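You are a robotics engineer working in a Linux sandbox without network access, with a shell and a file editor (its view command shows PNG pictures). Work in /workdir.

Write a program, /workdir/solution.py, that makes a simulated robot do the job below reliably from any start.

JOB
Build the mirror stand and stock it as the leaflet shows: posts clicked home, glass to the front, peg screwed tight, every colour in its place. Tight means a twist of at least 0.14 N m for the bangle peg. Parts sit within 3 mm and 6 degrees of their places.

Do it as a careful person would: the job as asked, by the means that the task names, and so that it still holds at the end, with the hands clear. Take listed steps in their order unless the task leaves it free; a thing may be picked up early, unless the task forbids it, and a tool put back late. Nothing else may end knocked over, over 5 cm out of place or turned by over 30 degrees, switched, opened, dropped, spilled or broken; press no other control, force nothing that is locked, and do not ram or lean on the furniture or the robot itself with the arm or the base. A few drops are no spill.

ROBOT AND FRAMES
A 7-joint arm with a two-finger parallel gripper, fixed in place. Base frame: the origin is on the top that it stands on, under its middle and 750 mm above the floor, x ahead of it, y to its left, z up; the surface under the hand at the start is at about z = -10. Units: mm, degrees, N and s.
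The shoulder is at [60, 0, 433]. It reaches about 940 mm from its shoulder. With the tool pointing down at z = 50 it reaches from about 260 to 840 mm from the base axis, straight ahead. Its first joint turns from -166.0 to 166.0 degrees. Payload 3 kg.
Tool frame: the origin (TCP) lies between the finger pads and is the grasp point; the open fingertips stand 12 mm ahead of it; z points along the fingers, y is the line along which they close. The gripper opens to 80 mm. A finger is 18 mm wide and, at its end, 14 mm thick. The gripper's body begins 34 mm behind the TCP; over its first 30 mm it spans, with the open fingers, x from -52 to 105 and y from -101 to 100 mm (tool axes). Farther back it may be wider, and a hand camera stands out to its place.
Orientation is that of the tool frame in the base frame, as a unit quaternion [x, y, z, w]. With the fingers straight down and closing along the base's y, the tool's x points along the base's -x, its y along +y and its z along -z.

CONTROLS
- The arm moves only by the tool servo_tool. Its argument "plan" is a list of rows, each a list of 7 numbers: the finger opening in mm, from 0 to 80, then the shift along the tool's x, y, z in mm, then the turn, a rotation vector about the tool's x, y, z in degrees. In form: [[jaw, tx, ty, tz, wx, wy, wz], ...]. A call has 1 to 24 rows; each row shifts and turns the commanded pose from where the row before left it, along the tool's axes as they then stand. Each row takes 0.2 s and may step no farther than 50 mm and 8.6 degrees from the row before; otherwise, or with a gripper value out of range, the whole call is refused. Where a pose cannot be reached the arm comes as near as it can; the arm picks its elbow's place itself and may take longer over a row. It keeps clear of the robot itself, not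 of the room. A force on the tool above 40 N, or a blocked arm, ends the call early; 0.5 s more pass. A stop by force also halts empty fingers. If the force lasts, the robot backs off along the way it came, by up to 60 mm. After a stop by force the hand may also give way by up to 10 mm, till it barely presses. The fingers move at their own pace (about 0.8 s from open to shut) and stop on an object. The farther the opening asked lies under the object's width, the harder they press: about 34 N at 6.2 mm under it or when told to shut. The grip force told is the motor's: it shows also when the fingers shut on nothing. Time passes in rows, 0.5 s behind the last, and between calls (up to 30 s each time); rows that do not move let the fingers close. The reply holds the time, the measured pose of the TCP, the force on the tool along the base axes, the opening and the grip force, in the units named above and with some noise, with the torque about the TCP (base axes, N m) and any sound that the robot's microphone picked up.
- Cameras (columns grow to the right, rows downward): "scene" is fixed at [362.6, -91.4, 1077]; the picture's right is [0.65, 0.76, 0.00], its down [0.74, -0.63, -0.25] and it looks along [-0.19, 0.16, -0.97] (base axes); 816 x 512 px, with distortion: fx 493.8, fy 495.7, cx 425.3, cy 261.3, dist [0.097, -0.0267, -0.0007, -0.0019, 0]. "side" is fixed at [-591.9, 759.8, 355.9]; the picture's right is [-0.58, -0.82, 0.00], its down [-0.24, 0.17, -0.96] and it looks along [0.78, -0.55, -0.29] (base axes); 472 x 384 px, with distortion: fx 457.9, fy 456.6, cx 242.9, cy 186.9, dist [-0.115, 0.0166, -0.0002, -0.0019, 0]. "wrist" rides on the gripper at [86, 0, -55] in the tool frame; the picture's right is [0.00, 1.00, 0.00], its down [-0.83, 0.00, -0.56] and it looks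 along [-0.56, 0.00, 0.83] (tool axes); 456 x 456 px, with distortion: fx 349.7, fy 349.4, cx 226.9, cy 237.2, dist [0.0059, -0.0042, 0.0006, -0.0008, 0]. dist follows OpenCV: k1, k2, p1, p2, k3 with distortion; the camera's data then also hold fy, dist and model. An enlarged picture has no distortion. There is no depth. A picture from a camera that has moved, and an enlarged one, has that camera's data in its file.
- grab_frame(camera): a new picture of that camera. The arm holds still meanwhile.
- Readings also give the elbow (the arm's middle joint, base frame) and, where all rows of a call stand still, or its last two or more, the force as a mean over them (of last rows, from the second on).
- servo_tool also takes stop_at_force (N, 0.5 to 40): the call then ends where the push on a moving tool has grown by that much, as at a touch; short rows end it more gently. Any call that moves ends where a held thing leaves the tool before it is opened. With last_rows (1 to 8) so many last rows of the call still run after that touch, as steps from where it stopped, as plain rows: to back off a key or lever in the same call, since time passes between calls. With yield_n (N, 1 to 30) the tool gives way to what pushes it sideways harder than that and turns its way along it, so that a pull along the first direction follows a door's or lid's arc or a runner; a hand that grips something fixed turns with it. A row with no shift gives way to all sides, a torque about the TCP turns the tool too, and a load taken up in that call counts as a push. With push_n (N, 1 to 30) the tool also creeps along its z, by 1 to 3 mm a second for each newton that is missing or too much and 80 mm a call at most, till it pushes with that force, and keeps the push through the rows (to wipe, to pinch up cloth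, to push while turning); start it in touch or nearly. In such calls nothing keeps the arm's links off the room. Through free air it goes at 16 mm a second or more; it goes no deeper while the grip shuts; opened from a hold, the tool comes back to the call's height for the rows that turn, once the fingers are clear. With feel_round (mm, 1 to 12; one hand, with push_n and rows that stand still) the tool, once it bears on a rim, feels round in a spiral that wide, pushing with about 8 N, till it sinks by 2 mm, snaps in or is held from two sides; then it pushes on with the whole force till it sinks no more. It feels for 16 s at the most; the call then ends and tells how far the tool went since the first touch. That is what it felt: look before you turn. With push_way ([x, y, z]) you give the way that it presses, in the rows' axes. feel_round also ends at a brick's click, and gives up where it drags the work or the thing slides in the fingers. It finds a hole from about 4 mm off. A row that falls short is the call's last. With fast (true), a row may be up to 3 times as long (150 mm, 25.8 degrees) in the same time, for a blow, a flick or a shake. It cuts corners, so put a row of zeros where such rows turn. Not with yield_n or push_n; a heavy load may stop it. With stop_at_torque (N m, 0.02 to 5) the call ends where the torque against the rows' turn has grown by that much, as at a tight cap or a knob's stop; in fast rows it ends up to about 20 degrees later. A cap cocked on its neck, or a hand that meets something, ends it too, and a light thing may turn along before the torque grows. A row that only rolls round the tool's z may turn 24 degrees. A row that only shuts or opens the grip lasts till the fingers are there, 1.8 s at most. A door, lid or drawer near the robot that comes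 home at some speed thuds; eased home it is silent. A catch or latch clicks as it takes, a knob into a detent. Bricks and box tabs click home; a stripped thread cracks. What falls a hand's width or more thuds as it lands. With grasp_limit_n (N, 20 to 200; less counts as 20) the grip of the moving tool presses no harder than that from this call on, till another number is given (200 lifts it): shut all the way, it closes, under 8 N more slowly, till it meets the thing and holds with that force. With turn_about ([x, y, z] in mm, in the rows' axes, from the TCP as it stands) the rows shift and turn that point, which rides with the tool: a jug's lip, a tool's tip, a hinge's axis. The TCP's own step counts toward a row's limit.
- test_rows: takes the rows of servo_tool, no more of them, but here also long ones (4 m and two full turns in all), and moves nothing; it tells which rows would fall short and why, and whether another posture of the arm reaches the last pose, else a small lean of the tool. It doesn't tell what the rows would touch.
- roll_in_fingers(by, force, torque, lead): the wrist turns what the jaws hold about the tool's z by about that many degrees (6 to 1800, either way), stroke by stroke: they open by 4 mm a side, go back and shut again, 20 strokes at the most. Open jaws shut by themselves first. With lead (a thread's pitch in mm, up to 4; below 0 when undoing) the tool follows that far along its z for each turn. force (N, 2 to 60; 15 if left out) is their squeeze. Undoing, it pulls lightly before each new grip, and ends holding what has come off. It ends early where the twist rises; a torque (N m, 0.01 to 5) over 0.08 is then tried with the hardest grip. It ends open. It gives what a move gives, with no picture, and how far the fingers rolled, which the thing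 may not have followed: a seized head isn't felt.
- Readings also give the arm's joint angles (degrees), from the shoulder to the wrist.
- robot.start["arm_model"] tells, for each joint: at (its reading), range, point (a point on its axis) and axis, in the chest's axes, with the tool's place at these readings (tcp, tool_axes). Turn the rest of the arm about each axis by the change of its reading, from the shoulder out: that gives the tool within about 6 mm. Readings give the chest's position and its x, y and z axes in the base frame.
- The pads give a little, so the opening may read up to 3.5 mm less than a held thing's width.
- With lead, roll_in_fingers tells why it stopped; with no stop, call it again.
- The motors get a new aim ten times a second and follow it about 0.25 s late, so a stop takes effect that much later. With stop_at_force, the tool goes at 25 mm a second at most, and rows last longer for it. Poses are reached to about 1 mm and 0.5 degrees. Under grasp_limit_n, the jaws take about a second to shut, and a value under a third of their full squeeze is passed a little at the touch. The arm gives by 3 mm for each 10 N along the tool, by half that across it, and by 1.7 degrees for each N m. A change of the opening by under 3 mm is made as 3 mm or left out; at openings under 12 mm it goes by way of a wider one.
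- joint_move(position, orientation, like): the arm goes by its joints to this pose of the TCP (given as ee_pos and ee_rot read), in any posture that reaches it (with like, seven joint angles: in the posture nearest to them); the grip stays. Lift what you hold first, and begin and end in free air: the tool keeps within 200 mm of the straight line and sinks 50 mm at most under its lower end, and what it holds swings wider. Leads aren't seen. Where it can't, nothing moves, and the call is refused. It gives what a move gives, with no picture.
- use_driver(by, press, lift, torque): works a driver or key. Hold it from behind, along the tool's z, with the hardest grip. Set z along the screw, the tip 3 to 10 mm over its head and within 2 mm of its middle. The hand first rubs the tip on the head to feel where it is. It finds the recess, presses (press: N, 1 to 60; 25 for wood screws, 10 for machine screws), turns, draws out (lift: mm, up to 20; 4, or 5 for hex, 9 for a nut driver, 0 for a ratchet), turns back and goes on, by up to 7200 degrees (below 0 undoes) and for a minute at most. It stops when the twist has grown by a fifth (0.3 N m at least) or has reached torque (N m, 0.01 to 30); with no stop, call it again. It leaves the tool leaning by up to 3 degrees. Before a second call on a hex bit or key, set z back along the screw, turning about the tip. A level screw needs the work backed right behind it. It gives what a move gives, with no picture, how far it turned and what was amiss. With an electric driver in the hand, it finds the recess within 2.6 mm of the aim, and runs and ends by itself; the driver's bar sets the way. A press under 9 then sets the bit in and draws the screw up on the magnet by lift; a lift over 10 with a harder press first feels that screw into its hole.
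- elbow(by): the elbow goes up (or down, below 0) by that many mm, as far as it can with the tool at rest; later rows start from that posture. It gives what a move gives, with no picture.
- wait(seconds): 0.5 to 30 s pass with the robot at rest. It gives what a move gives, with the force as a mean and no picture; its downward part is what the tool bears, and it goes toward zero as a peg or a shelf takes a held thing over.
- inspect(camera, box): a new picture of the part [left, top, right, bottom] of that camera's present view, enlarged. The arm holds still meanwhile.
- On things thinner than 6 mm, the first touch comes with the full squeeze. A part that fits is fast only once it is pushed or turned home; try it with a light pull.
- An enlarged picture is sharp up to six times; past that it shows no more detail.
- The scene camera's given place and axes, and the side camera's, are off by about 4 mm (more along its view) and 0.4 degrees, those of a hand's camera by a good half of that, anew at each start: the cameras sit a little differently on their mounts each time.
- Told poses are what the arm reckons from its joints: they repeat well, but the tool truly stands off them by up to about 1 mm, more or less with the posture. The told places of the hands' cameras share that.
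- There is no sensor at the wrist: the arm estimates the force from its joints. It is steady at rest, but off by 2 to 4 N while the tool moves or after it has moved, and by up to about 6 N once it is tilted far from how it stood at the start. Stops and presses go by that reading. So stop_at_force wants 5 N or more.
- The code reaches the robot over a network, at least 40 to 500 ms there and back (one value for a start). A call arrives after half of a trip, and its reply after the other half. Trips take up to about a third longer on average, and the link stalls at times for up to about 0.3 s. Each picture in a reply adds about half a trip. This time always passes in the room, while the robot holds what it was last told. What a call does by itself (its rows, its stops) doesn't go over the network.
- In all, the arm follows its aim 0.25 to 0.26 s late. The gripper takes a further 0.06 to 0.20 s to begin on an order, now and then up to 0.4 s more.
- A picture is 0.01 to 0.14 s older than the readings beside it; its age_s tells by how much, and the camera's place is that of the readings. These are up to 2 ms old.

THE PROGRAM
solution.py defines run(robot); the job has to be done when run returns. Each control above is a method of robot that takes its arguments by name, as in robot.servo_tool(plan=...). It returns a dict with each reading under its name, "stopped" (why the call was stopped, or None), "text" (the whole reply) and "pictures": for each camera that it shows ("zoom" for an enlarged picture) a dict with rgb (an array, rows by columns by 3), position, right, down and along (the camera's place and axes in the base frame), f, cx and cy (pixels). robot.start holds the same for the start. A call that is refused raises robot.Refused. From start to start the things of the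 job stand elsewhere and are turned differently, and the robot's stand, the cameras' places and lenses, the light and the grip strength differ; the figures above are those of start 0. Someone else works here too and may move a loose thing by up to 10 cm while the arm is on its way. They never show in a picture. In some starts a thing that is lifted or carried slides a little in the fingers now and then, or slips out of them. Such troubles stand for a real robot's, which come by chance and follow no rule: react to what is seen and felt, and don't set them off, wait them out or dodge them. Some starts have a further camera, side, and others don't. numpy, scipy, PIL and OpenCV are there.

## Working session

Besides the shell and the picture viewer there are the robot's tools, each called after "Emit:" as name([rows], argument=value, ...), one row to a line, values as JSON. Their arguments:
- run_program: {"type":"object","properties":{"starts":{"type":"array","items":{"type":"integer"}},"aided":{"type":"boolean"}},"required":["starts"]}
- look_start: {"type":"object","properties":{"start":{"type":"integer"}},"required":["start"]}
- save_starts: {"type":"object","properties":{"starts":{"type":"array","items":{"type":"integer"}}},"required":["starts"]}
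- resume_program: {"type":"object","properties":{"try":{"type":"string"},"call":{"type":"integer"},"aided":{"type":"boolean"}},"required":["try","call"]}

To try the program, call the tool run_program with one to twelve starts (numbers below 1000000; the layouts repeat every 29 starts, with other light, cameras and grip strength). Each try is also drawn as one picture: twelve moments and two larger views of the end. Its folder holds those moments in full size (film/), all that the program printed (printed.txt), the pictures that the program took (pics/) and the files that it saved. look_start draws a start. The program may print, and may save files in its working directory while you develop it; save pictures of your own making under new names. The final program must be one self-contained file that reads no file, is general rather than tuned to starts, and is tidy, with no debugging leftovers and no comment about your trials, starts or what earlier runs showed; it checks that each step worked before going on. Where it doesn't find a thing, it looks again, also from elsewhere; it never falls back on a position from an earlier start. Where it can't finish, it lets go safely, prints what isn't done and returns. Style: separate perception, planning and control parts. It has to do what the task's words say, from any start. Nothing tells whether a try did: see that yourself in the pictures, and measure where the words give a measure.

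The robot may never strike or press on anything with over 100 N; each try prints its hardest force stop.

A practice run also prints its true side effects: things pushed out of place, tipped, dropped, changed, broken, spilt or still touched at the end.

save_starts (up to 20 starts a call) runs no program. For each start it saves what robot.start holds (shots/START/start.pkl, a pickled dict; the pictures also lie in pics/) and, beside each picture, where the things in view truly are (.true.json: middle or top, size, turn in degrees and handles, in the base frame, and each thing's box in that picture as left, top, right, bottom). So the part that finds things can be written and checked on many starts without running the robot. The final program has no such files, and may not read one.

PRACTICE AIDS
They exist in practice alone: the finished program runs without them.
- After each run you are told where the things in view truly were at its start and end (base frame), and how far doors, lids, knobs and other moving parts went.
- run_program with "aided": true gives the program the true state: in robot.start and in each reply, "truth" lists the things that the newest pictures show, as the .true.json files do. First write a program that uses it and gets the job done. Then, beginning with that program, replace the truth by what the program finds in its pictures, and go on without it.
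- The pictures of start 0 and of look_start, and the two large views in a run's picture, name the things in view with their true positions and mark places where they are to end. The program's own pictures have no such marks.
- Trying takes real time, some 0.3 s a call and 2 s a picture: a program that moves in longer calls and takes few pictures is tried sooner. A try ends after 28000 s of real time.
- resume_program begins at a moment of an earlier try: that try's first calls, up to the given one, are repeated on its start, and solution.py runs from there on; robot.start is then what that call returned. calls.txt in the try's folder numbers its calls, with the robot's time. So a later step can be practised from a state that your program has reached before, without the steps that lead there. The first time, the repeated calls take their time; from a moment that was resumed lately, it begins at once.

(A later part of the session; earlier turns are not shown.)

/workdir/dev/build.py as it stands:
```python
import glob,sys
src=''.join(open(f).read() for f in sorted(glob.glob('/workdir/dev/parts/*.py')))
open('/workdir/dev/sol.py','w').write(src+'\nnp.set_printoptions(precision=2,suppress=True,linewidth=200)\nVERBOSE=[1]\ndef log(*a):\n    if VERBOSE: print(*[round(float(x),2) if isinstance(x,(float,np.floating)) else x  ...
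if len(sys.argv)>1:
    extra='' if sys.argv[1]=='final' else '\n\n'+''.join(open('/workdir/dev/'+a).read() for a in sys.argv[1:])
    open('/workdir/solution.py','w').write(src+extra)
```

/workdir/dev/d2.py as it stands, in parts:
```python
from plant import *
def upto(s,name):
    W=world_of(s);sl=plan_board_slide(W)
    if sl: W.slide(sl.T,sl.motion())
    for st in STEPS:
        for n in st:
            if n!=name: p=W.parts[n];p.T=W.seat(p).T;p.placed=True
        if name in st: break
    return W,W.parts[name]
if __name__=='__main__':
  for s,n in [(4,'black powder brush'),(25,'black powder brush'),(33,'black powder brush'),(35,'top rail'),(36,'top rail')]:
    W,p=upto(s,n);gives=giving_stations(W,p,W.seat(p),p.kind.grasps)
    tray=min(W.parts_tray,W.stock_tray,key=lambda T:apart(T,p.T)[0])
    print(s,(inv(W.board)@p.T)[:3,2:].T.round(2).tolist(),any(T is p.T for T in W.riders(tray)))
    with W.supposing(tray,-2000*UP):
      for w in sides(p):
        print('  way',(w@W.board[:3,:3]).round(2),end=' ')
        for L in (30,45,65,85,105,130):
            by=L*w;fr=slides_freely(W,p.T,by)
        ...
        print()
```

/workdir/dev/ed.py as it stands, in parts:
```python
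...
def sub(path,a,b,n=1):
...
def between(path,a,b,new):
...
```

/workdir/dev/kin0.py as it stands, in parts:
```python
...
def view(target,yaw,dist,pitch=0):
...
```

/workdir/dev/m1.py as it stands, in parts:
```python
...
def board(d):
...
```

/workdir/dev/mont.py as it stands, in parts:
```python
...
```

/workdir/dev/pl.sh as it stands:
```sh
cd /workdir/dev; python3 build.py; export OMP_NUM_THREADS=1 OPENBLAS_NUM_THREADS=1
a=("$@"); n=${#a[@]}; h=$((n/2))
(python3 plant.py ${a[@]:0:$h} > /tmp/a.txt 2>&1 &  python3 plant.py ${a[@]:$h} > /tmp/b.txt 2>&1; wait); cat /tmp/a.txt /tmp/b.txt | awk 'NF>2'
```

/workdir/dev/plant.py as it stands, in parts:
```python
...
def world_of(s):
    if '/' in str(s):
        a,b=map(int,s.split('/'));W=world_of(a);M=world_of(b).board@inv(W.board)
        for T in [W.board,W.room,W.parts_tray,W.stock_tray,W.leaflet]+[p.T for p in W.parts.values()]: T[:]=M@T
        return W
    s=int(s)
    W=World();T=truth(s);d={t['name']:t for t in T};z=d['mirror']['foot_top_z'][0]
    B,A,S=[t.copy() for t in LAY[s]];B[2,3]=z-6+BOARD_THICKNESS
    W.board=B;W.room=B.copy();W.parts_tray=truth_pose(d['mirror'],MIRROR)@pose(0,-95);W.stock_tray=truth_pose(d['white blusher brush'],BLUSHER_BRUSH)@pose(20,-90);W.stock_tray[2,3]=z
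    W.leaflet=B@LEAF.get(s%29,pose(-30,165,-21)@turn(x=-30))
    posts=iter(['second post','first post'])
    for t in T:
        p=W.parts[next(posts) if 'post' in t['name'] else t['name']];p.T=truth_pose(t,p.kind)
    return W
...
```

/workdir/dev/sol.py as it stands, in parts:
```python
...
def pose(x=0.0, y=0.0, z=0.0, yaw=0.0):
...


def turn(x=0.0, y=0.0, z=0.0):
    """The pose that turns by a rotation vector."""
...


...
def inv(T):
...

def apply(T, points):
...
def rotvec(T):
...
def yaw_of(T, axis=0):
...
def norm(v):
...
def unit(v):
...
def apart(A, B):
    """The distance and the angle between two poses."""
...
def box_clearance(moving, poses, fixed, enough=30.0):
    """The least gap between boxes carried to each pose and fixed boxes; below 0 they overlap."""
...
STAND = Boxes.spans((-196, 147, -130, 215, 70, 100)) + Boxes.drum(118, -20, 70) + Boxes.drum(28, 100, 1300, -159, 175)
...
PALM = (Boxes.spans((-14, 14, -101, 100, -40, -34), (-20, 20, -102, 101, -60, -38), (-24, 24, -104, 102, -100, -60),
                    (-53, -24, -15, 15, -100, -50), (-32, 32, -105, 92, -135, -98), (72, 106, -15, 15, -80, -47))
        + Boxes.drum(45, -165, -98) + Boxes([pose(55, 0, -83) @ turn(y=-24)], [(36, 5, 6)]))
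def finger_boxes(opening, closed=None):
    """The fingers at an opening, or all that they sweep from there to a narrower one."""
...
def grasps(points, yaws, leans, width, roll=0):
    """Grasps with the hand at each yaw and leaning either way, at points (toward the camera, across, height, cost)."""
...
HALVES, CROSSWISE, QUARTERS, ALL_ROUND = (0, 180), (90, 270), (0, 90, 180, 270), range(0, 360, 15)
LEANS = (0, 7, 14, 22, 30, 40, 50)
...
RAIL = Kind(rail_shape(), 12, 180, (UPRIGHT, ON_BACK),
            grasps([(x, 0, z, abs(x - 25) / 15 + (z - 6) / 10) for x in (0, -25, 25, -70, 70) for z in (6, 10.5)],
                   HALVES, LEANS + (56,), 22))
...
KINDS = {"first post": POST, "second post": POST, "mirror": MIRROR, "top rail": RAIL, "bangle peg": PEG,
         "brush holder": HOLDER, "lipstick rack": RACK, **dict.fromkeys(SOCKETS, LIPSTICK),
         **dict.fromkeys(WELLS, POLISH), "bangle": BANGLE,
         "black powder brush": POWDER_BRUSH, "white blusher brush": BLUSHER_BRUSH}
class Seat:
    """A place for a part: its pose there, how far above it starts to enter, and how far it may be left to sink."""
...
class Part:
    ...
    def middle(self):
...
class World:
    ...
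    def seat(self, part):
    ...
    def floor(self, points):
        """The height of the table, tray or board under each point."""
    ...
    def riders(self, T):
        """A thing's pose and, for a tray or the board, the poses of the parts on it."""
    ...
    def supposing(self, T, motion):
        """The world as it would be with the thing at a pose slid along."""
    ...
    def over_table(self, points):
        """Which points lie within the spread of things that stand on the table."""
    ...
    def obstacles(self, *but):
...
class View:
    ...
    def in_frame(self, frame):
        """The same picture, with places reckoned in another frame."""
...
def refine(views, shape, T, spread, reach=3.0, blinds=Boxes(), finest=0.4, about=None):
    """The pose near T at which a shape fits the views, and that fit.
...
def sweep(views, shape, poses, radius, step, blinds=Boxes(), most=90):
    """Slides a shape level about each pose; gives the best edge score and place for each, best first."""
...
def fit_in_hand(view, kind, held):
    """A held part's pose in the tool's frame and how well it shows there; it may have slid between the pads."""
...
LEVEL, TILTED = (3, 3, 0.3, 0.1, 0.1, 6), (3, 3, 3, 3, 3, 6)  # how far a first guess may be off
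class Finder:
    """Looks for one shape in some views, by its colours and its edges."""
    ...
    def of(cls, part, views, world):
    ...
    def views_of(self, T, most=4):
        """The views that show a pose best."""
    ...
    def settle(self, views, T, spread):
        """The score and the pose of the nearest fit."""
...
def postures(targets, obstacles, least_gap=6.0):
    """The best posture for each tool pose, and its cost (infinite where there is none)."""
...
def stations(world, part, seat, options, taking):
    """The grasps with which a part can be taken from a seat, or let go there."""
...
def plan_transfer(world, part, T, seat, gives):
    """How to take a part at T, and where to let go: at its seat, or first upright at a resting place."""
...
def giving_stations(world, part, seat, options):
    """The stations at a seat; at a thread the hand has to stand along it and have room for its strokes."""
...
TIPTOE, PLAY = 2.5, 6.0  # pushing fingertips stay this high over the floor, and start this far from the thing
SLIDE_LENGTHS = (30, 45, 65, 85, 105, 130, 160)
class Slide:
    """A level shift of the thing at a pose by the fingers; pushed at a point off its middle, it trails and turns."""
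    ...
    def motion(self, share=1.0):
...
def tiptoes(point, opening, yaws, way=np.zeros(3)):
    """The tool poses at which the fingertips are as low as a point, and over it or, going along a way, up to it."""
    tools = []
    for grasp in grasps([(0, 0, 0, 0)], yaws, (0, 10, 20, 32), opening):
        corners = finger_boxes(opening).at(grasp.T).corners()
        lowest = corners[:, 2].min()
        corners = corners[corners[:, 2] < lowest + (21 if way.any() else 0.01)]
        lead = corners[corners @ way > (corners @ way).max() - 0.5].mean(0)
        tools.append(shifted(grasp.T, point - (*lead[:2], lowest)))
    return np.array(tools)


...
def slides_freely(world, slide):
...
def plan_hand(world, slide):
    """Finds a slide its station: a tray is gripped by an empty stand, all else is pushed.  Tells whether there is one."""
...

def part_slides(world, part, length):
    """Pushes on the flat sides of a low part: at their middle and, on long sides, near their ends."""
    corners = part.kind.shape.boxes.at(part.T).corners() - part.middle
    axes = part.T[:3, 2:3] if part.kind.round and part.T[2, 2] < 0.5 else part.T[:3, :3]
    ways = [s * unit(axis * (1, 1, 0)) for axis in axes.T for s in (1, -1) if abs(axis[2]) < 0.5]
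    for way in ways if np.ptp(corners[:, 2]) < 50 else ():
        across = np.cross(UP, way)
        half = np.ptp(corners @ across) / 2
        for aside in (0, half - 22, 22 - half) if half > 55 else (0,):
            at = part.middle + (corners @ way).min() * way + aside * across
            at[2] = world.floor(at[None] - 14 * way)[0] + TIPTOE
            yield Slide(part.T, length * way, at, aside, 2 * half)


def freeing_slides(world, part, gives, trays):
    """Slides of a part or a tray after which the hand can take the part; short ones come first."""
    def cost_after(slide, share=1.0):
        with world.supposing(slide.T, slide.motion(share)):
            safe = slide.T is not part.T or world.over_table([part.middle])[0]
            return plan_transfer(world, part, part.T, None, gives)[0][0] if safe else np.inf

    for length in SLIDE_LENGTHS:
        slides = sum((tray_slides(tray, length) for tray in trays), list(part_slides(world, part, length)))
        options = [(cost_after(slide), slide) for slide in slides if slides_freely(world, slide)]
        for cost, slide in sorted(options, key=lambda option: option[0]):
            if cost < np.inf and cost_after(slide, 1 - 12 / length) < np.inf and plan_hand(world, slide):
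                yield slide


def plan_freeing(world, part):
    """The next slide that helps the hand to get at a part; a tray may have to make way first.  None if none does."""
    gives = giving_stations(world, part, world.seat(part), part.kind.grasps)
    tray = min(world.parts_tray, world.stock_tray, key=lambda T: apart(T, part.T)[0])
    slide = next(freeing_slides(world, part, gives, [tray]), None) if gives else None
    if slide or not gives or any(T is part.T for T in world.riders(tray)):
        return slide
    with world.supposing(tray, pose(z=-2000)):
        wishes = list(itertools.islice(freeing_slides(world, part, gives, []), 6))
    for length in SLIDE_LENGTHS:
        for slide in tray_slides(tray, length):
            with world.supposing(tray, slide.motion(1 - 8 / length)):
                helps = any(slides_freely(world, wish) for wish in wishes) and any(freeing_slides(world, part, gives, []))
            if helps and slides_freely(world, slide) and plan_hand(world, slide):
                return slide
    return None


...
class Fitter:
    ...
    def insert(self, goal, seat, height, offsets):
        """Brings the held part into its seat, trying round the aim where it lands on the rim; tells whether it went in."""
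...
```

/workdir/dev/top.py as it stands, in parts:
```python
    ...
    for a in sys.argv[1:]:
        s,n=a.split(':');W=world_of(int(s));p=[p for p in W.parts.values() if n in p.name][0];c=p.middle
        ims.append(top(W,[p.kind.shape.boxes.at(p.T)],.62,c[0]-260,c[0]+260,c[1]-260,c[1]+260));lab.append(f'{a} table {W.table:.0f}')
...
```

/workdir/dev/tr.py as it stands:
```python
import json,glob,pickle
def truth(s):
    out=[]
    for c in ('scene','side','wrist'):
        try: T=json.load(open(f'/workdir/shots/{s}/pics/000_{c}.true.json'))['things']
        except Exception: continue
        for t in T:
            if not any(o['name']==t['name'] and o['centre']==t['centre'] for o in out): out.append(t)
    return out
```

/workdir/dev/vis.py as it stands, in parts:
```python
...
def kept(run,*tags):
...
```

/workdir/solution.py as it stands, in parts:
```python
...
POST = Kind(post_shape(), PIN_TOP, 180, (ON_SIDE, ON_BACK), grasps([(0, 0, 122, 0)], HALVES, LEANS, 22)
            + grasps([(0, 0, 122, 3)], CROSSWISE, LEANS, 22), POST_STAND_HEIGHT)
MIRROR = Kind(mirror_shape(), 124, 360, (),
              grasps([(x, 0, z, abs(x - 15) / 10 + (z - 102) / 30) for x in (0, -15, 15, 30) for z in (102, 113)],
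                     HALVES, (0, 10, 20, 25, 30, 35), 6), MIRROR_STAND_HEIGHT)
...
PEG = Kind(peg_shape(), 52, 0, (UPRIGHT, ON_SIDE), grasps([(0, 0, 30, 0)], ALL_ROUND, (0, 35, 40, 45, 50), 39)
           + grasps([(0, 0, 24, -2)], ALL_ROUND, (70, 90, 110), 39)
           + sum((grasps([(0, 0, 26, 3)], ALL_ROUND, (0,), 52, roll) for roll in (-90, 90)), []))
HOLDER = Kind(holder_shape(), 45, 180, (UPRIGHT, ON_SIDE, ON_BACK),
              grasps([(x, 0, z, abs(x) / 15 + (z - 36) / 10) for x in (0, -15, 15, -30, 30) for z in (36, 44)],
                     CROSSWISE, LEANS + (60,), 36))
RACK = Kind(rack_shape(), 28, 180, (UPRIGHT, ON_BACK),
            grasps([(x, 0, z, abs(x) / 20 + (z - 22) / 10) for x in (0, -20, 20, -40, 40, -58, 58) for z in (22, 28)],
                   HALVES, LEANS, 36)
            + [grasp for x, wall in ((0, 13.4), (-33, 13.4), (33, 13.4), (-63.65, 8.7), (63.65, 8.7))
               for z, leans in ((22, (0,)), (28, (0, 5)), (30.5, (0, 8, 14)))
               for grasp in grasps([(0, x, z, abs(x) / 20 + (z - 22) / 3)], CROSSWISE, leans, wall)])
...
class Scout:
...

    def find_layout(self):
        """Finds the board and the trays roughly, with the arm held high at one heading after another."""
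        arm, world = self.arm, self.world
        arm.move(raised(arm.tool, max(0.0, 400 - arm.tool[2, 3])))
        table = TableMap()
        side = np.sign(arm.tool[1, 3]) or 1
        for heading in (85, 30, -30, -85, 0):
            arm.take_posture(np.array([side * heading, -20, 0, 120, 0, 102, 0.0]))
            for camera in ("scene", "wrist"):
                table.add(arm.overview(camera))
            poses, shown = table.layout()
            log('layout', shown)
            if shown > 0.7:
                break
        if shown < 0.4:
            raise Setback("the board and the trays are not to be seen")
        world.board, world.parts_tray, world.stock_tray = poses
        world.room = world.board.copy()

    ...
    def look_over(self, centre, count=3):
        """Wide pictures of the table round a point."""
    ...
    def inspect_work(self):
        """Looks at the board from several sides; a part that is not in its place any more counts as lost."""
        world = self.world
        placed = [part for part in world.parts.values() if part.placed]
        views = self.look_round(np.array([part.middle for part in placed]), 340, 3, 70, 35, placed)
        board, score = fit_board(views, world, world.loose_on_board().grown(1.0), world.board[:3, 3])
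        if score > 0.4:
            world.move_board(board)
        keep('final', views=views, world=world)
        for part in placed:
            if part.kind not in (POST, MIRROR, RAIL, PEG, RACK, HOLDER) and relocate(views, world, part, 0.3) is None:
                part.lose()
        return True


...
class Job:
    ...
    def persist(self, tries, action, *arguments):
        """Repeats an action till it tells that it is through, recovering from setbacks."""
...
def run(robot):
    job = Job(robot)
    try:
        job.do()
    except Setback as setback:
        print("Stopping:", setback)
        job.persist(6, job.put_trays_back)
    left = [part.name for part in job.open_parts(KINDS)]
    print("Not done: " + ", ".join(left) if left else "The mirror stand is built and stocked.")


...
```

```bash
cd /workdir/dev && cat > d3.py <<'EOF'
from d2 import *
for a in sys.argv[1:]:
    s,n=a.split(':');n=[k for k in KINDS if n in k][0]
    W,p=upto(s,n);gives=giving_stations(W,p,W.seat(p),p.kind.grasps)
    tray=min(W.parts_tray,W.stock_tray,key=lambda T:apart(T,p.T)[0])
    print(s,(inv(W.board)@p.T)[:3,2:].T.round(2).tolist(),any(T is p.T for T in W.riders(tray)))
    with W.supposing(tray,pose(z=-2000)):
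      for sls in zip(*[part_slides(W,p,L) for L in SLIDE_LENGTHS[:6]]):
        print('  way',(unit(sls[0].by)@W.board[:3,:3]).round(2)[:2],apply(inv(W.board),sls[0].at).round(),end=' ')
        for sl in sls:
            fr=slides_freely(W,sl)
            with W.supposing(p.T,sl.motion()): c=plan_transfer(W,p,p.T,None,gives)[0][0] if fr else -1;ot=W.over_table([p.middle])[0]
            print(f'{c:.0f}','P' if plan_hand(W,sl) else '-','' if ot else 'off',end='|')
        print()
EOF
python3 d3.py 4:black 20:black 36:rail
```

```text
4 [[-0.98, -0.19, 0.09], [246.76, 122.87, -15.36]] False
  way [-0.98 -0.19] [247. 123. -18.] inf P |inf P |-1 P |-1 P |-1 P |-1 P |
  way [0.98 0.19] [126.  99. -18.] inf - |6 - |3 - |2 - |2 - |2 - |
20 [[-0.82, -0.56, 0.09], [224.17, 162.71, -15.36]] False
  way [-0.83 -0.56] [225. 163. -18.] -1 P |-1 P |-1 P |-1 - |-1 - |-1 - |
  way [0.83 0.56] [123.  93. -18.] inf - |-1 - |-1 - |-1 - |-1 - |-1 - |
36 [[0.0, 0.0, 1.0], [-223.83, -260.14, -14.0]] False
  way [0.02 1.  ] [-226. -362.  -18.] 9 - |7 - |6 - |5 - |1 - |0 - |
  way [-0.02 -1.  ] [-222. -158.  -18.] inf P |inf P |inf - |inf - |inf - |inf - off|
  way [-1.    0.02] [-213. -260.  -18.] 9 - |6 - |6 - |2 - |1 - |1 - |
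  way [-1.    0.02] [-214. -340.  -18.] inf - |inf - |inf - |inf - |inf - |10 - |
  way [-1.    0.02] [-211. -180.  -18.] 6 - |5 - |2 - |1 - |1 - |1 - |
  way [ 1.   -0.02] [-235. -260.  -18.] inf - |inf - |-1 - |-1 - |-1 - |-1 - |
  way [ 1.   -0.02] [-233. -180.  -18.] inf P |inf P |inf - |inf - |inf - |inf - |
  way [ 1.   -0.02] [-236. -340.  -18.] 9 - |6 - |-1 - |-1 - |-1 - |-1 - |
```

```bash
cd /workdir/dev && python3 - <<'EOF'
from ed import *
sub('54','yaws, (0, 10, 20, 32), opening)','yaws, (0, 10, 20, 32, 45), opening)')
between('54','def part_slides','def freeing_slides','''def part_slides(world, part, length):
    """Pushes on the sides of a low part, at their middle and near the ends of long ones; it may lever round a corner."""
    corners = part.kind.shape.boxes.at(part.T).corners() - part.middle
    axis = part.T[:3, 2 if part.T[2, 2] < 0.5 else 0]
    for yaw in QUARTERS if np.ptp(corners[:, 2]) < 50 else ():
        way, across = pose(yaw=yaw + yaw_of(pose(*axis), 3))[:3, :2].T
        half = np.ptp(corners @ across) / 2
        for aside in (0, half - 20, 20 - half) if half > 55 else (0,):
            near = corners[corners @ across * aside >= 0.5 * aside ** 2]
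            at = part.middle + (near @ way).min() * way + aside * across
            at[2] = world.floor(at[None] - 14 * way)[0] + TIPTOE
            slides = [Slide(part.T, length * way, at, aside, 2 * half * lever) for lever in (1, 0.7, 0.1)]
            yield next((slide for slide in slides if slides_freely(world, slide)), slides[0])


''')
EOF
python3 build.py; python3 d3.py 4:black 20:black 36:rail
```

```text
4 [[-0.98, -0.19, 0.09], [246.76, 122.87, -15.36]] False
  way [-0.98 -0.19] [247. 123. -18.] inf P |inf P |-1 P |-1 P |-1 P |-1 P |
  way [ 0.19 -0.98] [184. 126. -18.] -1 - |-1 - |-1 - |-1 - |-1 - |-1 - |
  way [ 0.19 -0.98] [226. 126. -18.] 7 P |5 P |5 P |inf P |inf P |inf P |
  way [ 0.19 -0.98] [143. 118. -18.] -1 - |-1 - |-1 - |-1 - |-1 - |-1 - |
  way [0.98 0.19] [126.  99. -18.] inf - |6 - |3 - |2 - |2 - |2 - |
  way [-0.19  0.98] [189.  96. -18.] -1 P |-1 P |-1 - |-1 - |-1 - |-1 - |
  way [-0.19  0.98] [149.  89.   2.] -1 P |-1 P |-1 - |-1 - |-1 - |-1 - |
  way [-0.19  0.98] [229. 113. -18.] inf P |-1 P |-1 P |-1 P |-1 - |-1 - |
20 [[-0.82, -0.56, 0.09], [224.17, 162.71, -15.36]] False
  way [-0.83 -0.56] [225. 163. -18.] -1 P |-1 P |-1 P |-1 - |-1 - |-1 - |
  way [ 0.56 -0.83] [165. 141. -18.] -1 - |-1 - |-1 - |-1 - |-1 - |-1 - |
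  way [ 0.56 -0.83] [204. 157. -18.] inf P |inf P |4 P |2 P |2 P |2 P |
  way [ 0.56 -0.83] [131. 117. -18.] -1 - |-1 - |-1 - |-1 - |-1 - |-1 - |
  way [0.83 0.56] [123.  93. -18.] inf - |-1 - |-1 - |-1 - |-1 - |-1 - |
  way [-0.56  0.83] [182. 116. -18.] -1 P |-1 P |-1 - |-1 - |-1 - |-1 - |
  way [-0.56  0.83] [148.  92. -18.] inf - |inf - |-1 - |-1 - |-1 - |-1 - |
  way [-0.56  0.83] [212. 146. -18.] -1 P |-1 - |-1 - |-1 - |-1 - |-1 - |
36 [[0.0, 0.0, 1.0], [-223.83, -260.14, -14.0]] False
  way [0.02 1.  ] [-226. -362.  -18.] 9 - |7 - |6 - |5 - |1 - |0 - |
  way [-1.    0.02] [-213. -260.  -18.] 9 - |6 - |6 - |2 - |1 - |1 - |
  way [-1.    0.02] [-214. -342.  -18.] inf - |inf - |inf - |inf - |inf - |10 - |
  way [-1.    0.02] [-211. -178.  -18.] 6 - |5 - |2 - |1 - |1 - |1 - |
  way [-0.02 -1.  ] [-222. -158.  -18.] inf P |inf P |inf P |inf - |inf - |inf - off|
  way [ 1.   -0.02] [-235. -260.  -18.] inf - |inf - |-1 - |-1 - |-1 - |-1 - |
  way [ 1.   -0.02] [-233. -178.  -18.] inf P |inf P |inf - |inf - |inf - |inf - |
  way [ 1.   -0.02] [-236. -342.  -18.] 9 - |6 - |-1 - |-1 - |-1 - |-1 - |
```

```bash
cd /workdir/dev && python3 - <<'EOF'
from d2 import *
W,p=upto('36','top rail')
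with W.supposing(W.parts_tray,pose(z=-2000)):
    sl=list(part_slides(W,p,45))[3];way=unit(sl.by);print(sl.at,way)
    tools=tiptoes(sl.at-PLAY*way,0,np.array(ALL_ROUND),way)
    c=box_clearance(PALM,tools,W.obstacles()+STAND);f=box_clearance(finger_boxes(0),tools,W.obstacles()+STAND);q,k=postures(tools,W.obstacles())
    print(len(tools),(c>5).sum(),((c>5)&(f>1.9)).sum(),((c>5)&(k<99)).sum())
    for T,a,b,d in zip(tools,c,f,k):
        if a>-3 and d<99: print(T[:3,0].round(2),T[:3,2].round(2),round(a,1),round(b,1),round(d,1))
EOF
```

```text
[ 11.47 258.88  -6.5 ] [-0.68  0.73  0.  ]
216 0 0 0
[ 0.35 -0.61  0.71] [ 0.35 -0.61 -0.71] 3.7 2.5 1.2
[ 0.    0.85 -0.53] [-0.   -0.53 -0.85] -0.2 2.5 0.1
[-0.22  0.82 -0.53] [ 0.14 -0.51 -0.85] -0.2 2.5 0.0
```

```bash
cd /workdir/dev && python3 - <<'EOF'
from d2 import *
for s in ('36','35','13','14','22','7/0','7/1','7/3','7/19','7/25','6/7','6/2','6/0','6/3','6/17','6/11'):
  W,p=upto(s,'top rail');print(s,round(box_clearance(RAIL.shape.boxes,p.T,STAND)[0]),len(stations(W,p,Seat(p.T),RAIL.grasps,True)),end=' ')
  for x in (90,96,100):
    g=grasps([(xx,0,z,0) for xx in (-x,x) for z in (6,10.5)],HALVES,LEANS+(56,63,70),22)
    st=stations(W,p,Seat(p.T),g,True)
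    print('|',x,sorted({(round(a.cost),round(a.grasp.lean)) for a in st})[:3],end=' ')
  print()
EOF
```

```text
36 30 0 | 90 [] | 96 [] | 100 [] 
35 30 0 | 90 [] | 96 [(4, 7), (5, 7)] | 100 [(3, 7)] 
13 30 0 | 90 [] | 96 [] | 100 [] 
14 30 0 | 90 [] | 96 [] | 100 [] 
22 30 0 | 90 [] | 96 [] | 100 [] 
7/0 30 0 | 90 [] | 96 [] | 100 [(3, 22), (4, 22)] 
7/1 30 0 | 90 [] | 96 [] | 100 [] 
7/3 30 0 | 90 [] | 96 [] | 100 [] 
7/19 30 0 | 90 [] | 96 [] | 100 [] 
7/25 30 0 | 90 [] | 96 [(3, 22), (4, 22)] | 100 [(2, 22), (3, 22), (4, 14)] 
6/7 30 0 | 90 [(1, 7), (2, 0), (3, 0)] | 96 [(1, 0), (2, 0), (2, 7)] | 100 [(1, 0), (2, 7), (4, 7)] 
6/2 30 0 | 90 [] | 96 [] | 100 [(3, 7)] 
6/0 30 0 | 90 [] | 96 [] | 100 [] 
6/3 30 0 | 90 [] | 96 [] | 100 [] 
6/17 30 0 | 90 [(4, 7)] | 96 [(2, 7)] | 100 [(3, 0), (3, 7)] 
6/11 30 0 | 90 [(2, 7), (3, 0)] | 96 [(1, 7), (2, 0), (3, 0)] | 100 [(1, 0), (2, 0), (2, 7)] 
```

```bash
cd /workdir/dev && sed -i 's/yaws, (0, 10, 20, 32, 45), opening)/yaws, (0, 10, 20, 27, 37, 47), opening)/' parts/54_slide.py; time bash pl.sh 36 4 20 7/0 7/1 7/3 7/19 7/25 7/2 6/2 6/0 6/3 6/17 6/11 7/15 6/15 7/33 6/27
```

```text
36 103 B37/0 [tray top rail 105 c0 96s] [part top rail 30t c3 1s] top rail:7/l22
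4 25 B18/2 lipstick:6/l0 [tray black po 65 c0 12s] [part black po 45t c0 2s]
20 59 B37t/1 [tray bangle p 85 c0 21s] bangle p:11/l40/RE [tray black po 105 c0 20s] [part black po 85t c3 3s]
7/0 11 B37/1 [tray top rail 65 c0 2s] top rail:11/l56 lipstick:8/l0 black po:11/l90/RE
7/1 103 B37/1 [tray top rail 105 c0 94s] [part top rail 30t c2 1s] top rail:8/l22 lipstick:6/l5
7/3 56 B37/0 [tray top rail 65 c0 48s] [part top rail 30t c1 1s]
7/19 120 B37/1 [tray top rail 105 c0 111s] [part top rail 30t c2 1s] top rail:6/l22 lipstick:7/l0
7/25 11 B37/1 [tray top rail 65 c0 2s] top rail:11/l56 lipstick:6/l5
7/2 13 B37/1 [tray top rail 65 c0 2s] top rail:11/l50 black po:12/l90/RE
6/2 11 B37/1 **top rail:T0G162
6/0 11 B37/1 **top rail:T0G161 lipstick:7/l0
6/3 10 B37/0 **top rail:T0G160
6/17 16 B37/1 [tray top rail 65 c0 7s] [part top rail 65t c2 2s] top rail:6/l7
6/11 16 B37/1 [tray top rail 30 c0 8s] [part top rail 30t c0 1s]
7/15 13 B37/0 **top rail:T0G161 black po:13/l90/RE
6/15 10 B37/0 **top rail:T0G161
7/33 11 B37/1 [tray top rail 65 c0 2s] top rail:12/l56 black po:12/l90/RE
6/27 9 B37/1 **top rail:T0G160
real	8m21.507s
user	10m6.675s
sys	0m1.389s
```

```bash
cd /workdir/dev && sed -i 's/W=world_of(int(s))/W=world_of(s)/' top.py; python3 top.py 6/2:rail 6/0:rail 6/3:rail 7/15:rail 6/15:rail 6/27:rail 6/17:rail 7/2:rail; python3 d3.py 6/2:rail 6/0:rail 6/27:rail 7/15:rail
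```

```text
6/2 [[0.0, 0.0, 1.0], [-186.37, -242.49, -21.0]] False
  way [0.28 0.96] [-214. -341.  -18.] 8 - |6 - |-1 - |-1 - |-1 - |-1 - |
  way [-0.96  0.28] [-176. -246.  -18.] inf - |inf - |inf - |8 - |6 - |6 - |
  way [-0.96  0.28] [-198. -324.  -18.] inf - |inf - |inf - |inf - |inf - |6 - |
  way [-0.96  0.28] [-153. -167.  -18.] inf - |inf - |inf - |inf - |7 - |6 - |
  way [-0.28 -0.96] [-158. -144.  -18.] inf P |inf - |inf - |inf - |inf - |inf - |
  way [ 0.96 -0.28] [-197. -239.  -18.] inf - |inf - |-1 - |-1 - |-1 - |-1 - |
  way [ 0.96 -0.28] [-174. -161.  -18.] inf P |inf P |inf - |inf - |inf - |inf - |
  way [ 0.96 -0.28] [-220. -318.  -18.] inf - |inf - |-1 - |-1 - |-1 - |-1 - |
6/0 [[0.0, 0.0, 1.0], [-186.37, -242.49, -21.0]] False
  way [0.28 0.96] [-214. -341.  -18.] inf - |inf - |-1 - |-1 - |-1 - |-1 - |
  way [-0.96  0.28] [-176. -246.  -18.] inf - |inf - |inf - |6 - |2 - |1 - |
  way [-0.96  0.28] [-198. -324.  -18.] inf - |inf - |inf - |inf - |inf - |inf - |
  way [-0.96  0.28] [-153. -167.  -18.] inf - |inf - |7 - |6 - |2 - |1 - |
  way [-0.28 -0.96] [-158. -144.  -18.] inf P |inf P |inf - |inf - |inf - off|inf - off|
  way [ 0.96 -0.28] [-197. -239.  -18.] inf - |inf - |inf - |-1 - |-1 - |-1 - |
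  way [ 0.96 -0.28] [-174. -161.  -18.] inf P |inf - |inf - |inf - |inf - |inf - |
  way [ 0.96 -0.28] [-220. -318.  -18.] inf - |inf - |inf - |inf - |-1 - |-1 - |
6/27 [[0.0, 0.0, 1.0], [-186.37, -242.49, -21.0]] False
  way [0.28 0.96] [-214. -341.  -18.] inf - |inf - |-1 - |-1 - |-1 - |-1 - |
  way [-0.96  0.28] [-176. -246.  -18.] inf - |inf - |inf - |inf - |inf - |7 - |
  way [-0.96  0.28] [-198. -324.  -18.] inf - |inf - |inf - |inf - |inf - |inf - |
  way [-0.96  0.28] [-153. -167.  -18.] inf - |inf - |-1 - |-1 - |-1 - |-1 - |
  way [-0.28 -0.96] [-158. -144.  -18.] inf - |inf - |inf - |inf - |inf - |inf - |
  way [ 0.96 -0.28] [-197. -239.  -18.] -1 - |-1 - |-1 - |-1 - |-1 - |-1 - |
  way [ 0.96 -0.28] [-174. -161.  -18.] inf - |inf - |inf - |inf - |inf - |inf - |
  way [ 0.96 -0.28] [-220. -318.  -18.] -1 - |-1 - |-1 - |-1 - |-1 - |-1 - |
7/15 [[0.0, 0.0, 1.0], [-220.43, -257.83, -14.0]] False
  way [-0.  1.] [-220. -360.  -18.] inf - |inf - |inf - |1 - |1 - |1 - |
  way [-1. -0.] [-209. -258.  -18.] 6 - |6 - |6 - |6 - |6 - |6 - |
  way [-1. -0.] [-209. -340.  -18.] 9 - |10 - |inf - |inf - |inf - |inf - |
  way [-1. -0.] [-209. -176.  -18.] -1 P |-1 P |-1 P |-1 P |-1 P |-1 P |
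  way [ 0. -1.] [-220. -156.  -18.] inf P |inf P |inf - |inf - |inf - |inf - |
  way [1. 0.] [-231. -258.  -18.] -1 - |-1 - |-1 - |-1 - |-1 - |-1 - |
  way [1. 0.] [-231. -176.  -18.] inf P |inf P |inf P |inf P |inf P |inf P |
  way [1. 0.] [-231. -340.  -18.] -1 - |-1 - |-1 - |-1 - |-1 - |-1 - |
```

View /tmp/a.png

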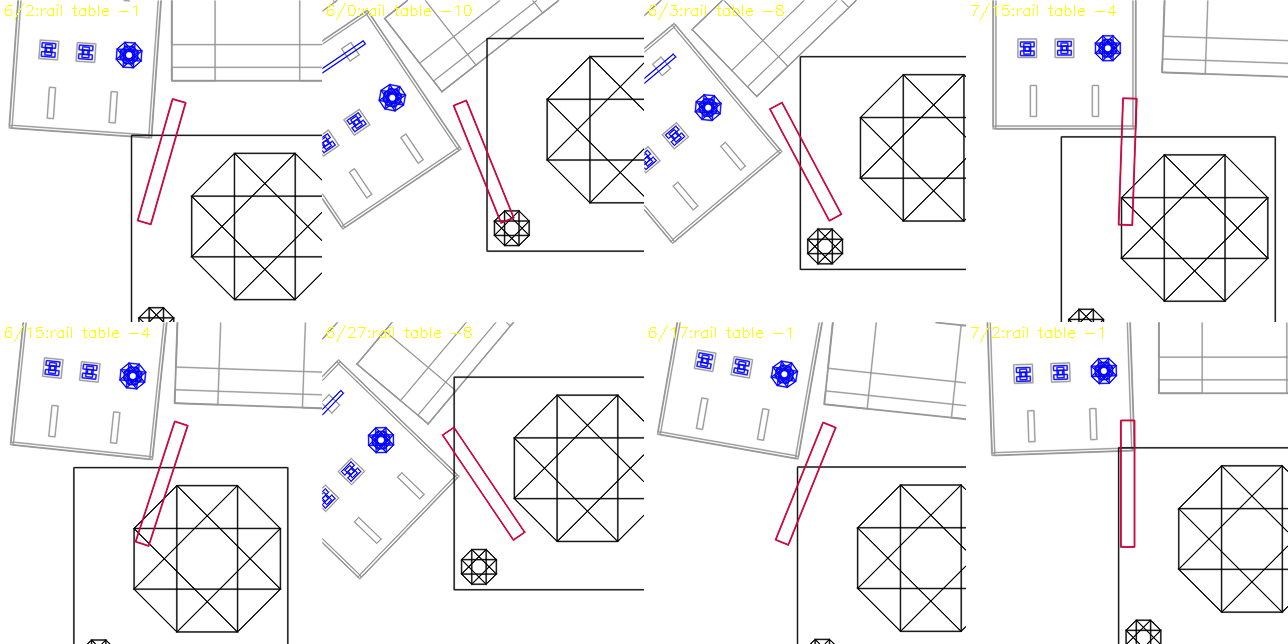

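Emit:
save_starts(starts=[64,65,93,94,122,123,151,152,180,181,62,49,78,42,43,51,54,48,57,91])

```text
shots/64: start.pkl, pics/000_scene.true.json, pics/000_wrist.true.json, pics/000_side.true.json
shots/65: start.pkl, pics/000_scene.true.json, pics/000_wrist.true.json, pics/000_side.true.json
shots/93: start.pkl, pics/000_scene.true.json, pics/000_wrist.true.json, pics/000_side.true.json
shots/94: start.pkl, pics/000_scene.true.json, pics/000_wrist.true.json, pics/000_side.true.json
shots/122: start.pkl, pics/000_scene.true.json, pics/000_wrist.true.json, pics/000_side.true.json
shots/123: start.pkl, pics/000_scene.true.json, pics/000_wrist.true.json, pics/000_side.true.json
shots/151: start.pkl, pics/000_scene.true.json, pics/000_wrist.true.json, pics/000_side.true.json
shots/152: start.pkl, pics/000_scene.true.json, pics/000_wrist.true.json, pics/000_side.true.json
shots/180: start.pkl, pics/000_scene.true.json, pics/000_wrist.true.json, pics/000_side.true.json
shots/181: start.pkl, pics/000_scene.true.json, pics/000_wrist.true.json, pics/000_side.true.json
shots/62: start.pkl, pics/000_scene.true.json, pics/000_wrist.true.json, pics/000_side.true.json
shots/49: start.pkl, pics/000_scene.true.json, pics/000_wrist.true.json, pics/000_side.true.json
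shots/78: start.pkl, pics/000_scene.true.json, pics/000_wrist.true.json, pics/000_side.true.json
shots/42: start.pkl, pics/000_scene.true.json, pics/000_wrist.true.json, pics/000_side.true.json
shots/43: start.pkl, pics/000_scene.true.json, pics/000_wrist.true.json, pics/000_side.true.json
shots/51: start.pkl, pics/000_scene.true.json, pics/000_wrist.true.json, pics/000_side.true.json
shots/54: start.pkl, pics/000_scene.true.json, pics/000_wrist.true.json, pics/000_side.true.json
shots/48: start.pkl, pics/000_scene.true.json, pics/000_wrist.true.json, pics/000_side.true.json
shots/57: start.pkl, pics/000_scene.true.json, pics/000_wrist.true.json, pics/000_side.true.json
shots/91: start.pkl, pics/000_scene.true.json, pics/000_wrist.true.json, pics/000_side.true.json
```

```bash
cd /workdir/dev && python3 - <<'EOF'
from ed import *
P='/workdir/dev/plant.py'
sub(P,'''    s=int(s)
''','''    s=int(s)
    if s>39:
        W=world_of(s%29);A={t['name']:t['centre'] for t in truth(s%29) if 'post' not in t['name']};B={t['name']:t['centre'] for t in truth(s) if t['name'] in A}
        a,b=np.array([A[n] for n in B]),np.array(list(B.values()));u,v=(x[:,0]-x[:,0].mean()+1j*(x[:,1]-x[:,1].mean()) for x in (a,b))
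        M=pose(*b.mean(0),np.degrees(np.angle((v*u.conj()).sum())))@pose(*-a.mean(0));W.resid=norm(apply(M,a)-b).max()
        for T in [W.board,W.room,W.parts_tray,W.stock_tray,W.leaflet]+[p.T for p in W.parts.values()]: T[:]=M@T
        return W
''')
sub('54','''    slide = next(freeing_slides(world, part, gives, [tray]), None) if gives else None
    if slide or not gives or any(T is part.T for T in world.riders(tray)):
        return slide
    with world.supposing(tray, pose(z=-2000)):
        wishes = list(itertools.islice(freeing_slides(world, part, gives, []), 6))
''','''    if not gives or any(T is part.T for T in world.riders(tray)):
        return next(freeing_slides(world, part, gives, [tray]), None) if gives else None
    with world.supposing(tray, pose(z=-2000)):
        hinders = plan_transfer(world, part, part.T, None, gives)[0][0] < np.inf
        wishes = list(itertools.islice(freeing_slides(world, part, gives, []), 6))
    for slide in freeing_slides(world, part, gives, [tray] * int(hinders)):
        return slide
''')
EOF
python3 build.py; python3 - <<'EOF'
import sys;sys.path.insert(0,'/workdir/dev')
from plant import *
for s in [64,93,122,151,180,65,94,123,152,181,62,91,49,78,42,43,51,54,48,57]:
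    W=world_of(s);B=inv(W.board)
    print(s,s%29,B[:2,3].round(),round(yaw_of(B)),round(W.resid),W.parts['top rail'].middle[:2].round(),end=' | ')
EOF
echo; time bash pl.sh 64 93 122 151 180 62 91 49 78 42 65 94 123 152 181 43 51 54 48 57
```

```text
64 6 [  58. -313.] 87 1 [ 94. 250.] | 93 6 [ 458. -314.] 132 0 [512. 406.] | 122 6 [  58. -313.] 87 1 [ 94. 250.] | 151 6 [ 458. -314.] 132 0 [512. 406.] | 180 6 [ 458. -314.] 132 1 [512. 406.] | 65 7 [  71. -323.] 92 1 [112. 288.] | 94 7 [ -29. -324.] 47 1 [-55. 211.] | 123 7 [  71. -323.] 92 1 [112. 288.] | 152 7 [  71. -323.] 92 1 [112. 288.] | 181 7 [ -29. -324.] 47 1 [-55. 211.] | 62 4 [ -72. -295.] 40 1 [-101.  323.] | 91 4 [ -72. -295.] 40 0 [-101.  323.] | 49 20 [ -83. -302.] 46 1 [-52. 300.] | 78 20 [ -83. -302.] 46 1 [-52. 300.] | 42 13 [-304. -308.] 92 1 [180. -13.] | 43 14 [-350. -360.] 0 1 [  7. 233.] | 51 22 [ -13. -331.] 94 1 [202. 282.] | 54 25 [ -14. -325.] 40 1 [-124.  365.] | 48 19 [-309. -305.] 91 1 [207.  35.] | 57 28 [ -15. -347.] 46 1 [-64. 363.] | 
64 18 B37/1 [tray top rail 30 c0 6s] [part top rail 45 c1 4s] top rail:6/l7
122 19 B37/1 [tray top rail 30 c0 6s] [part top rail 45 c1 4s] top rail:6/l7
62 34 B18/2 lipstick:6/l0 [tray black po 65 c0 15s] [part black po 45t c0 6s]
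91 33 B18/1 lipstick:6/l0 [tray black po 65 c0 14s] [part black po 45t c1 5s]
49 70 B37t/1 [tray bangle p 85 c0 26s] bangle p:10/l40/RE [tray black po 105 c0 23s] [part black po 85t c3 4s]
78 70 B37t/1 [tray bangle p 85 c0 26s] bangle p:10/l40/RE [tray black po 105 c0 23s] [part black po 85t c3 4s]
42 13 [tray top rail 160 c1 4s] top rail:9/l50
65 13 B37/1 [part top rail 30 c0 3s] black po:11/l90/RE
94 127 B37/0 [tray top rail 105 c0 113s] [part top rail 30t c3 5s] top rail:7/l22
123 14 B37/1 [part top rail 30 c0 3s] black po:11/l90/RE
152 13 B37/1 [part top rail 30 c0 3s] black po:11/l90/RE
181 123 B37/0 [tray top rail 105 c0 109s] [part top rail 30t c3 5s] top rail:7/l22
43 12 [tray top rail 130 c1 4s] bangle:7/l15
51 9 B37t/1
54 16 B37t/1 bangle p:10/l40/RE [tray black po 30 c0 5s]
48 18 [tray top rail 65 c1 3s] [part black po 30t c0 3s]
57 14 B37/0 brush ho:6/l30 [tray black po 45 c0 2s]
real	5m58.794s
user	10m35.030s
sys	0m1.781s
```

```bash
cd /workdir/dev && python3 - <<'EOF'
from ed import *
between('30','def fit_in_hand','def fit_closely','''def fit_in_hand(view, kind, held):
    """A held part's pose in the tool's frame and how well it shows there.

    It may have slid between the pads, a little or far, and a rounded one may have cocked.
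    """
    pads = turn(x=-90)  # the frame in which the pads are level
    views = [view.in_frame(view.tool @ pads)]
    T = inv(pads) @ held
    best, fit = refine(views, kind.shape, T, (0.7, 0.5, 0.3, 0.4, 0.4, 0.7), 3.0, about=(0, 0, 0))
    score, evidence = fit.score, fit.evidence
    for swing, cock, radius, step in ((24, 0, 15, 1.5), (8, 20, 6, 2), (60, 0, 39, 3)):
        turns = itertools.product(np.arange(-cock, cock + 1, step), np.arange(-swing, swing + 1, step))
        for _, guess in sweep(views, kind.shape, [turn(x=a) @ pose(yaw=b) @ T for a, b in turns], radius, step)[:3]:
            slid_to, fit = refine(views, kind.shape, guess, (2, 2, 0.3, 0.4 + cock / 12, 0.4, 2), 3.0, about=(0, 0, 0))
            doubt = 0.04 + min(sum(apart(slid_to @ inv(T), pose())) / 200, 0.15)
            if fit.score - doubt > score and fit.evidence > evidence:
                best, score = slid_to, fit.score - doubt
        if score > 0.6:
            break
    return pads @ best, score


''')
EOF
python3 build.py; python3 - <<'EOF'
import sys,time;sys.path.insert(0,'/workdir/dev')
from vis import *
for r in ('30.13','30.20','27.3','27.8','27.10'):
  for d in kept(r,'held'):
    if 'brush' in d['name']:
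        t=time.time();T,s=fit_in_hand(d['view'],KINDS[d['name']],d['T0']);D=T@inv(d['T0']);print(r,d['n'],d['name'][:8],round(s,2),D[:3,3].round(1),rotvec(D).round(1),round(time.time()-t,1))
for r in ('27.3','27.8','27.10'):
  for d in kept(r,'final'):
    W=d['world'];o=[]
    for p in W.parts.values():
        f=Finder.of(p,d['views'],W);v=f.views_of(p.T)
        if len(v)>1: s,T=f.settle(v,p.T,LEVEL);o.append(f'{p.name[:6]}:{s:.2f}/{apart(T,p.T)[0]:.1f}')
        else: o.append(p.name[:6]+':-')
    print(' '.join(o))
EOF
```

```text
30.13 312 brush ho 0.83 [ 0.3 -0.2 -0.1] [0.1 0.  0.1] 0.2
30.13 509 black po 0.72 [-1.7  0.3  1.1] [11.1 -0.1 -0. ] 0.6
30.13 549 black po 0.72 [-2.3  0.5  1. ] [11.6  0.3 -0.1] 0.6
30.13 651 white bl 0.68 [ 0.2 -0.2  0.4] [-0.   0.4 -0. ] 0.2
30.20 358 brush ho 0.68 [-3.1 -0.   1.8] [  0.1 -38.5  -0.1] 1.1
30.20 362 brush ho 0.84 [ 3.5  0.1 -1.1] [ 0.1 -8.  -0.1] 0.2
30.20 367 brush ho 0.85 [-0.1 -0.   0.2] [ 0.1 -0.5  0. ] 0.2
30.20 402 brush ho 0.63 [ 2.4 -0.1 -0.1] [-0.  44.2 -0. ] 1.6
30.20 406 brush ho 0.75 [-0.1 -0.1 -0.2] [-0.1  0.4 -0. ] 0.4
30.20 438 brush ho 0.74 [ 2.1  0.2 10.1] [-0.3  1.1  0.4] 0.4
30.20 441 brush ho 0.86 [-0.1 -0.  -0. ] [-0.2 -0.2  0.1] 0.4
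30.20 499 brush ho 0.83 [ 0.7 -0.1  0.2] [-0.  3.  0.] 0.2
30.20 502 brush ho 0.83 [ 0.   0.  -0.1] [-0.   0.2  0. ] 0.2
27.3 233 brush ho 0.83 [-0.6 -0.1 -0.4] [ 0.   0.5 -0.1] 0.3
27.3 474 black po 0.87 [-0.3 -0.1  0.6] [ 0.1 -0.6  0. ] 0.3
27.3 511 white bl 0.71 [-0.   0.1  0.2] [0.3 0.1 0. ] 0.2
27.3 543 white bl 0.73 [-0.9 -0.1  1.4] [-0.2 -0.7  0.2] 0.2
27.3 612 white bl 0.65 [-1.1  0.  -1. ] [3.6 7.6 0.3] 0.5
27.3 615 white bl 0.67 [ 0.1 -0.1 -0. ] [ 0.   0.3 -0. ] 0.2
27.3 639 white bl 0.78 [0.2 0.1 0.1] [-0.   0.3 -0.1] 0.2
27.8 356 brush ho 0.84 [-0.1 -0.1  0.1] [ 0.1  0.2 -0.1] 0.2
27.8 696 black po 0.87 [-0.2 -0.1  0.2] [ 0.2 -0.7  0. ] 0.2
27.8 726 white bl 0.72 [-0.   0.2 -0.1] [-0.5  0.2  0.5] 0.2
27.10 355 brush ho 0.85 [-0.3 -0.2 -0.5] [ 0.2 -0.5 -0. ] 0.2
27.10 570 black po 0.86 [-0.1 -0.  -0.6] [ 0.  -1.4  0.2] 0.3
27.10 607 white bl 0.8 [-0.3 -0.1  0.3] [0.4 0.2 0. ] 0.2
first :0.78/0.5 second:0.74/0.7 mirror:0.72/0.4 top ra:0.84/0.9 bangle:0.86/0.4 brush :0.78/0.6 lipsti:0.54/0.9 red li:0.76/0.6 pink l:0.78/0.7 orange:0.66/0.9 purple:0.77/0.4 teal n:0.78/1.1 yellow:0.84/0.8 bangle:0.80/0.6 black :0.74/1.4 white :0.74/1.3
first :0.78/0.6 second:0.72/0.7 mirror:0.77/0.9 top ra:0.84/0.9 bangle:0.71/0.4 brush :0.74/0.7 lipsti:0.39/0.5 red li:0.73/1.7 pink l:0.64/0.7 orange:0.40/0.7 purple:0.65/0.9 teal n:0.65/1.0 yellow:- bangle:- black :0.62/0.6 white :0.69/0.9
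first :0.69/0.2 second:0.73/0.4 mirror:0.54/1.0 top ra:0.85/0.4 bangle:0.86/0.4 brush :0.55/0.8 lipsti:0.67/1.3 red li:0.76/0.7 pink l:0.75/0.8 orange:0.79/0.6 purple:0.79/0.3 teal n:0.77/0.8 yellow:0.80/0.4 bangle:0.75/2.0 black :0.78/1.3 white :0.75/0.8
```

```bash
cd /workdir/dev && python3 - <<'EOF'
from ed import *
sub('62','part.kind not in (POST, MIRROR, RAIL, PEG, RACK, HOLDER) and','part.kind not in (POST, PEG, RACK, HOLDER) and')
sub('62','''    def find_layout(self):''','''    def withdraw(self):
        """Takes the hand up and clear of everything."""
        return self.world.board is None or bool(self.look_over(self.world.board[:3, 3], 1))

    def find_layout(self):''')
sub('70','''        job.persist(6, job.put_trays_back)
    left''','''        job.persist(6, job.put_trays_back)
        job.persist(3, job.scout.withdraw)
    left''')
EOF
echo '{"aided":1,"setbacks":8}' > cfg.json; python3 build.py dev.py; python3 -m pyflakes ../solution.py 2>/dev/null | head
```

```text
(no output)
```

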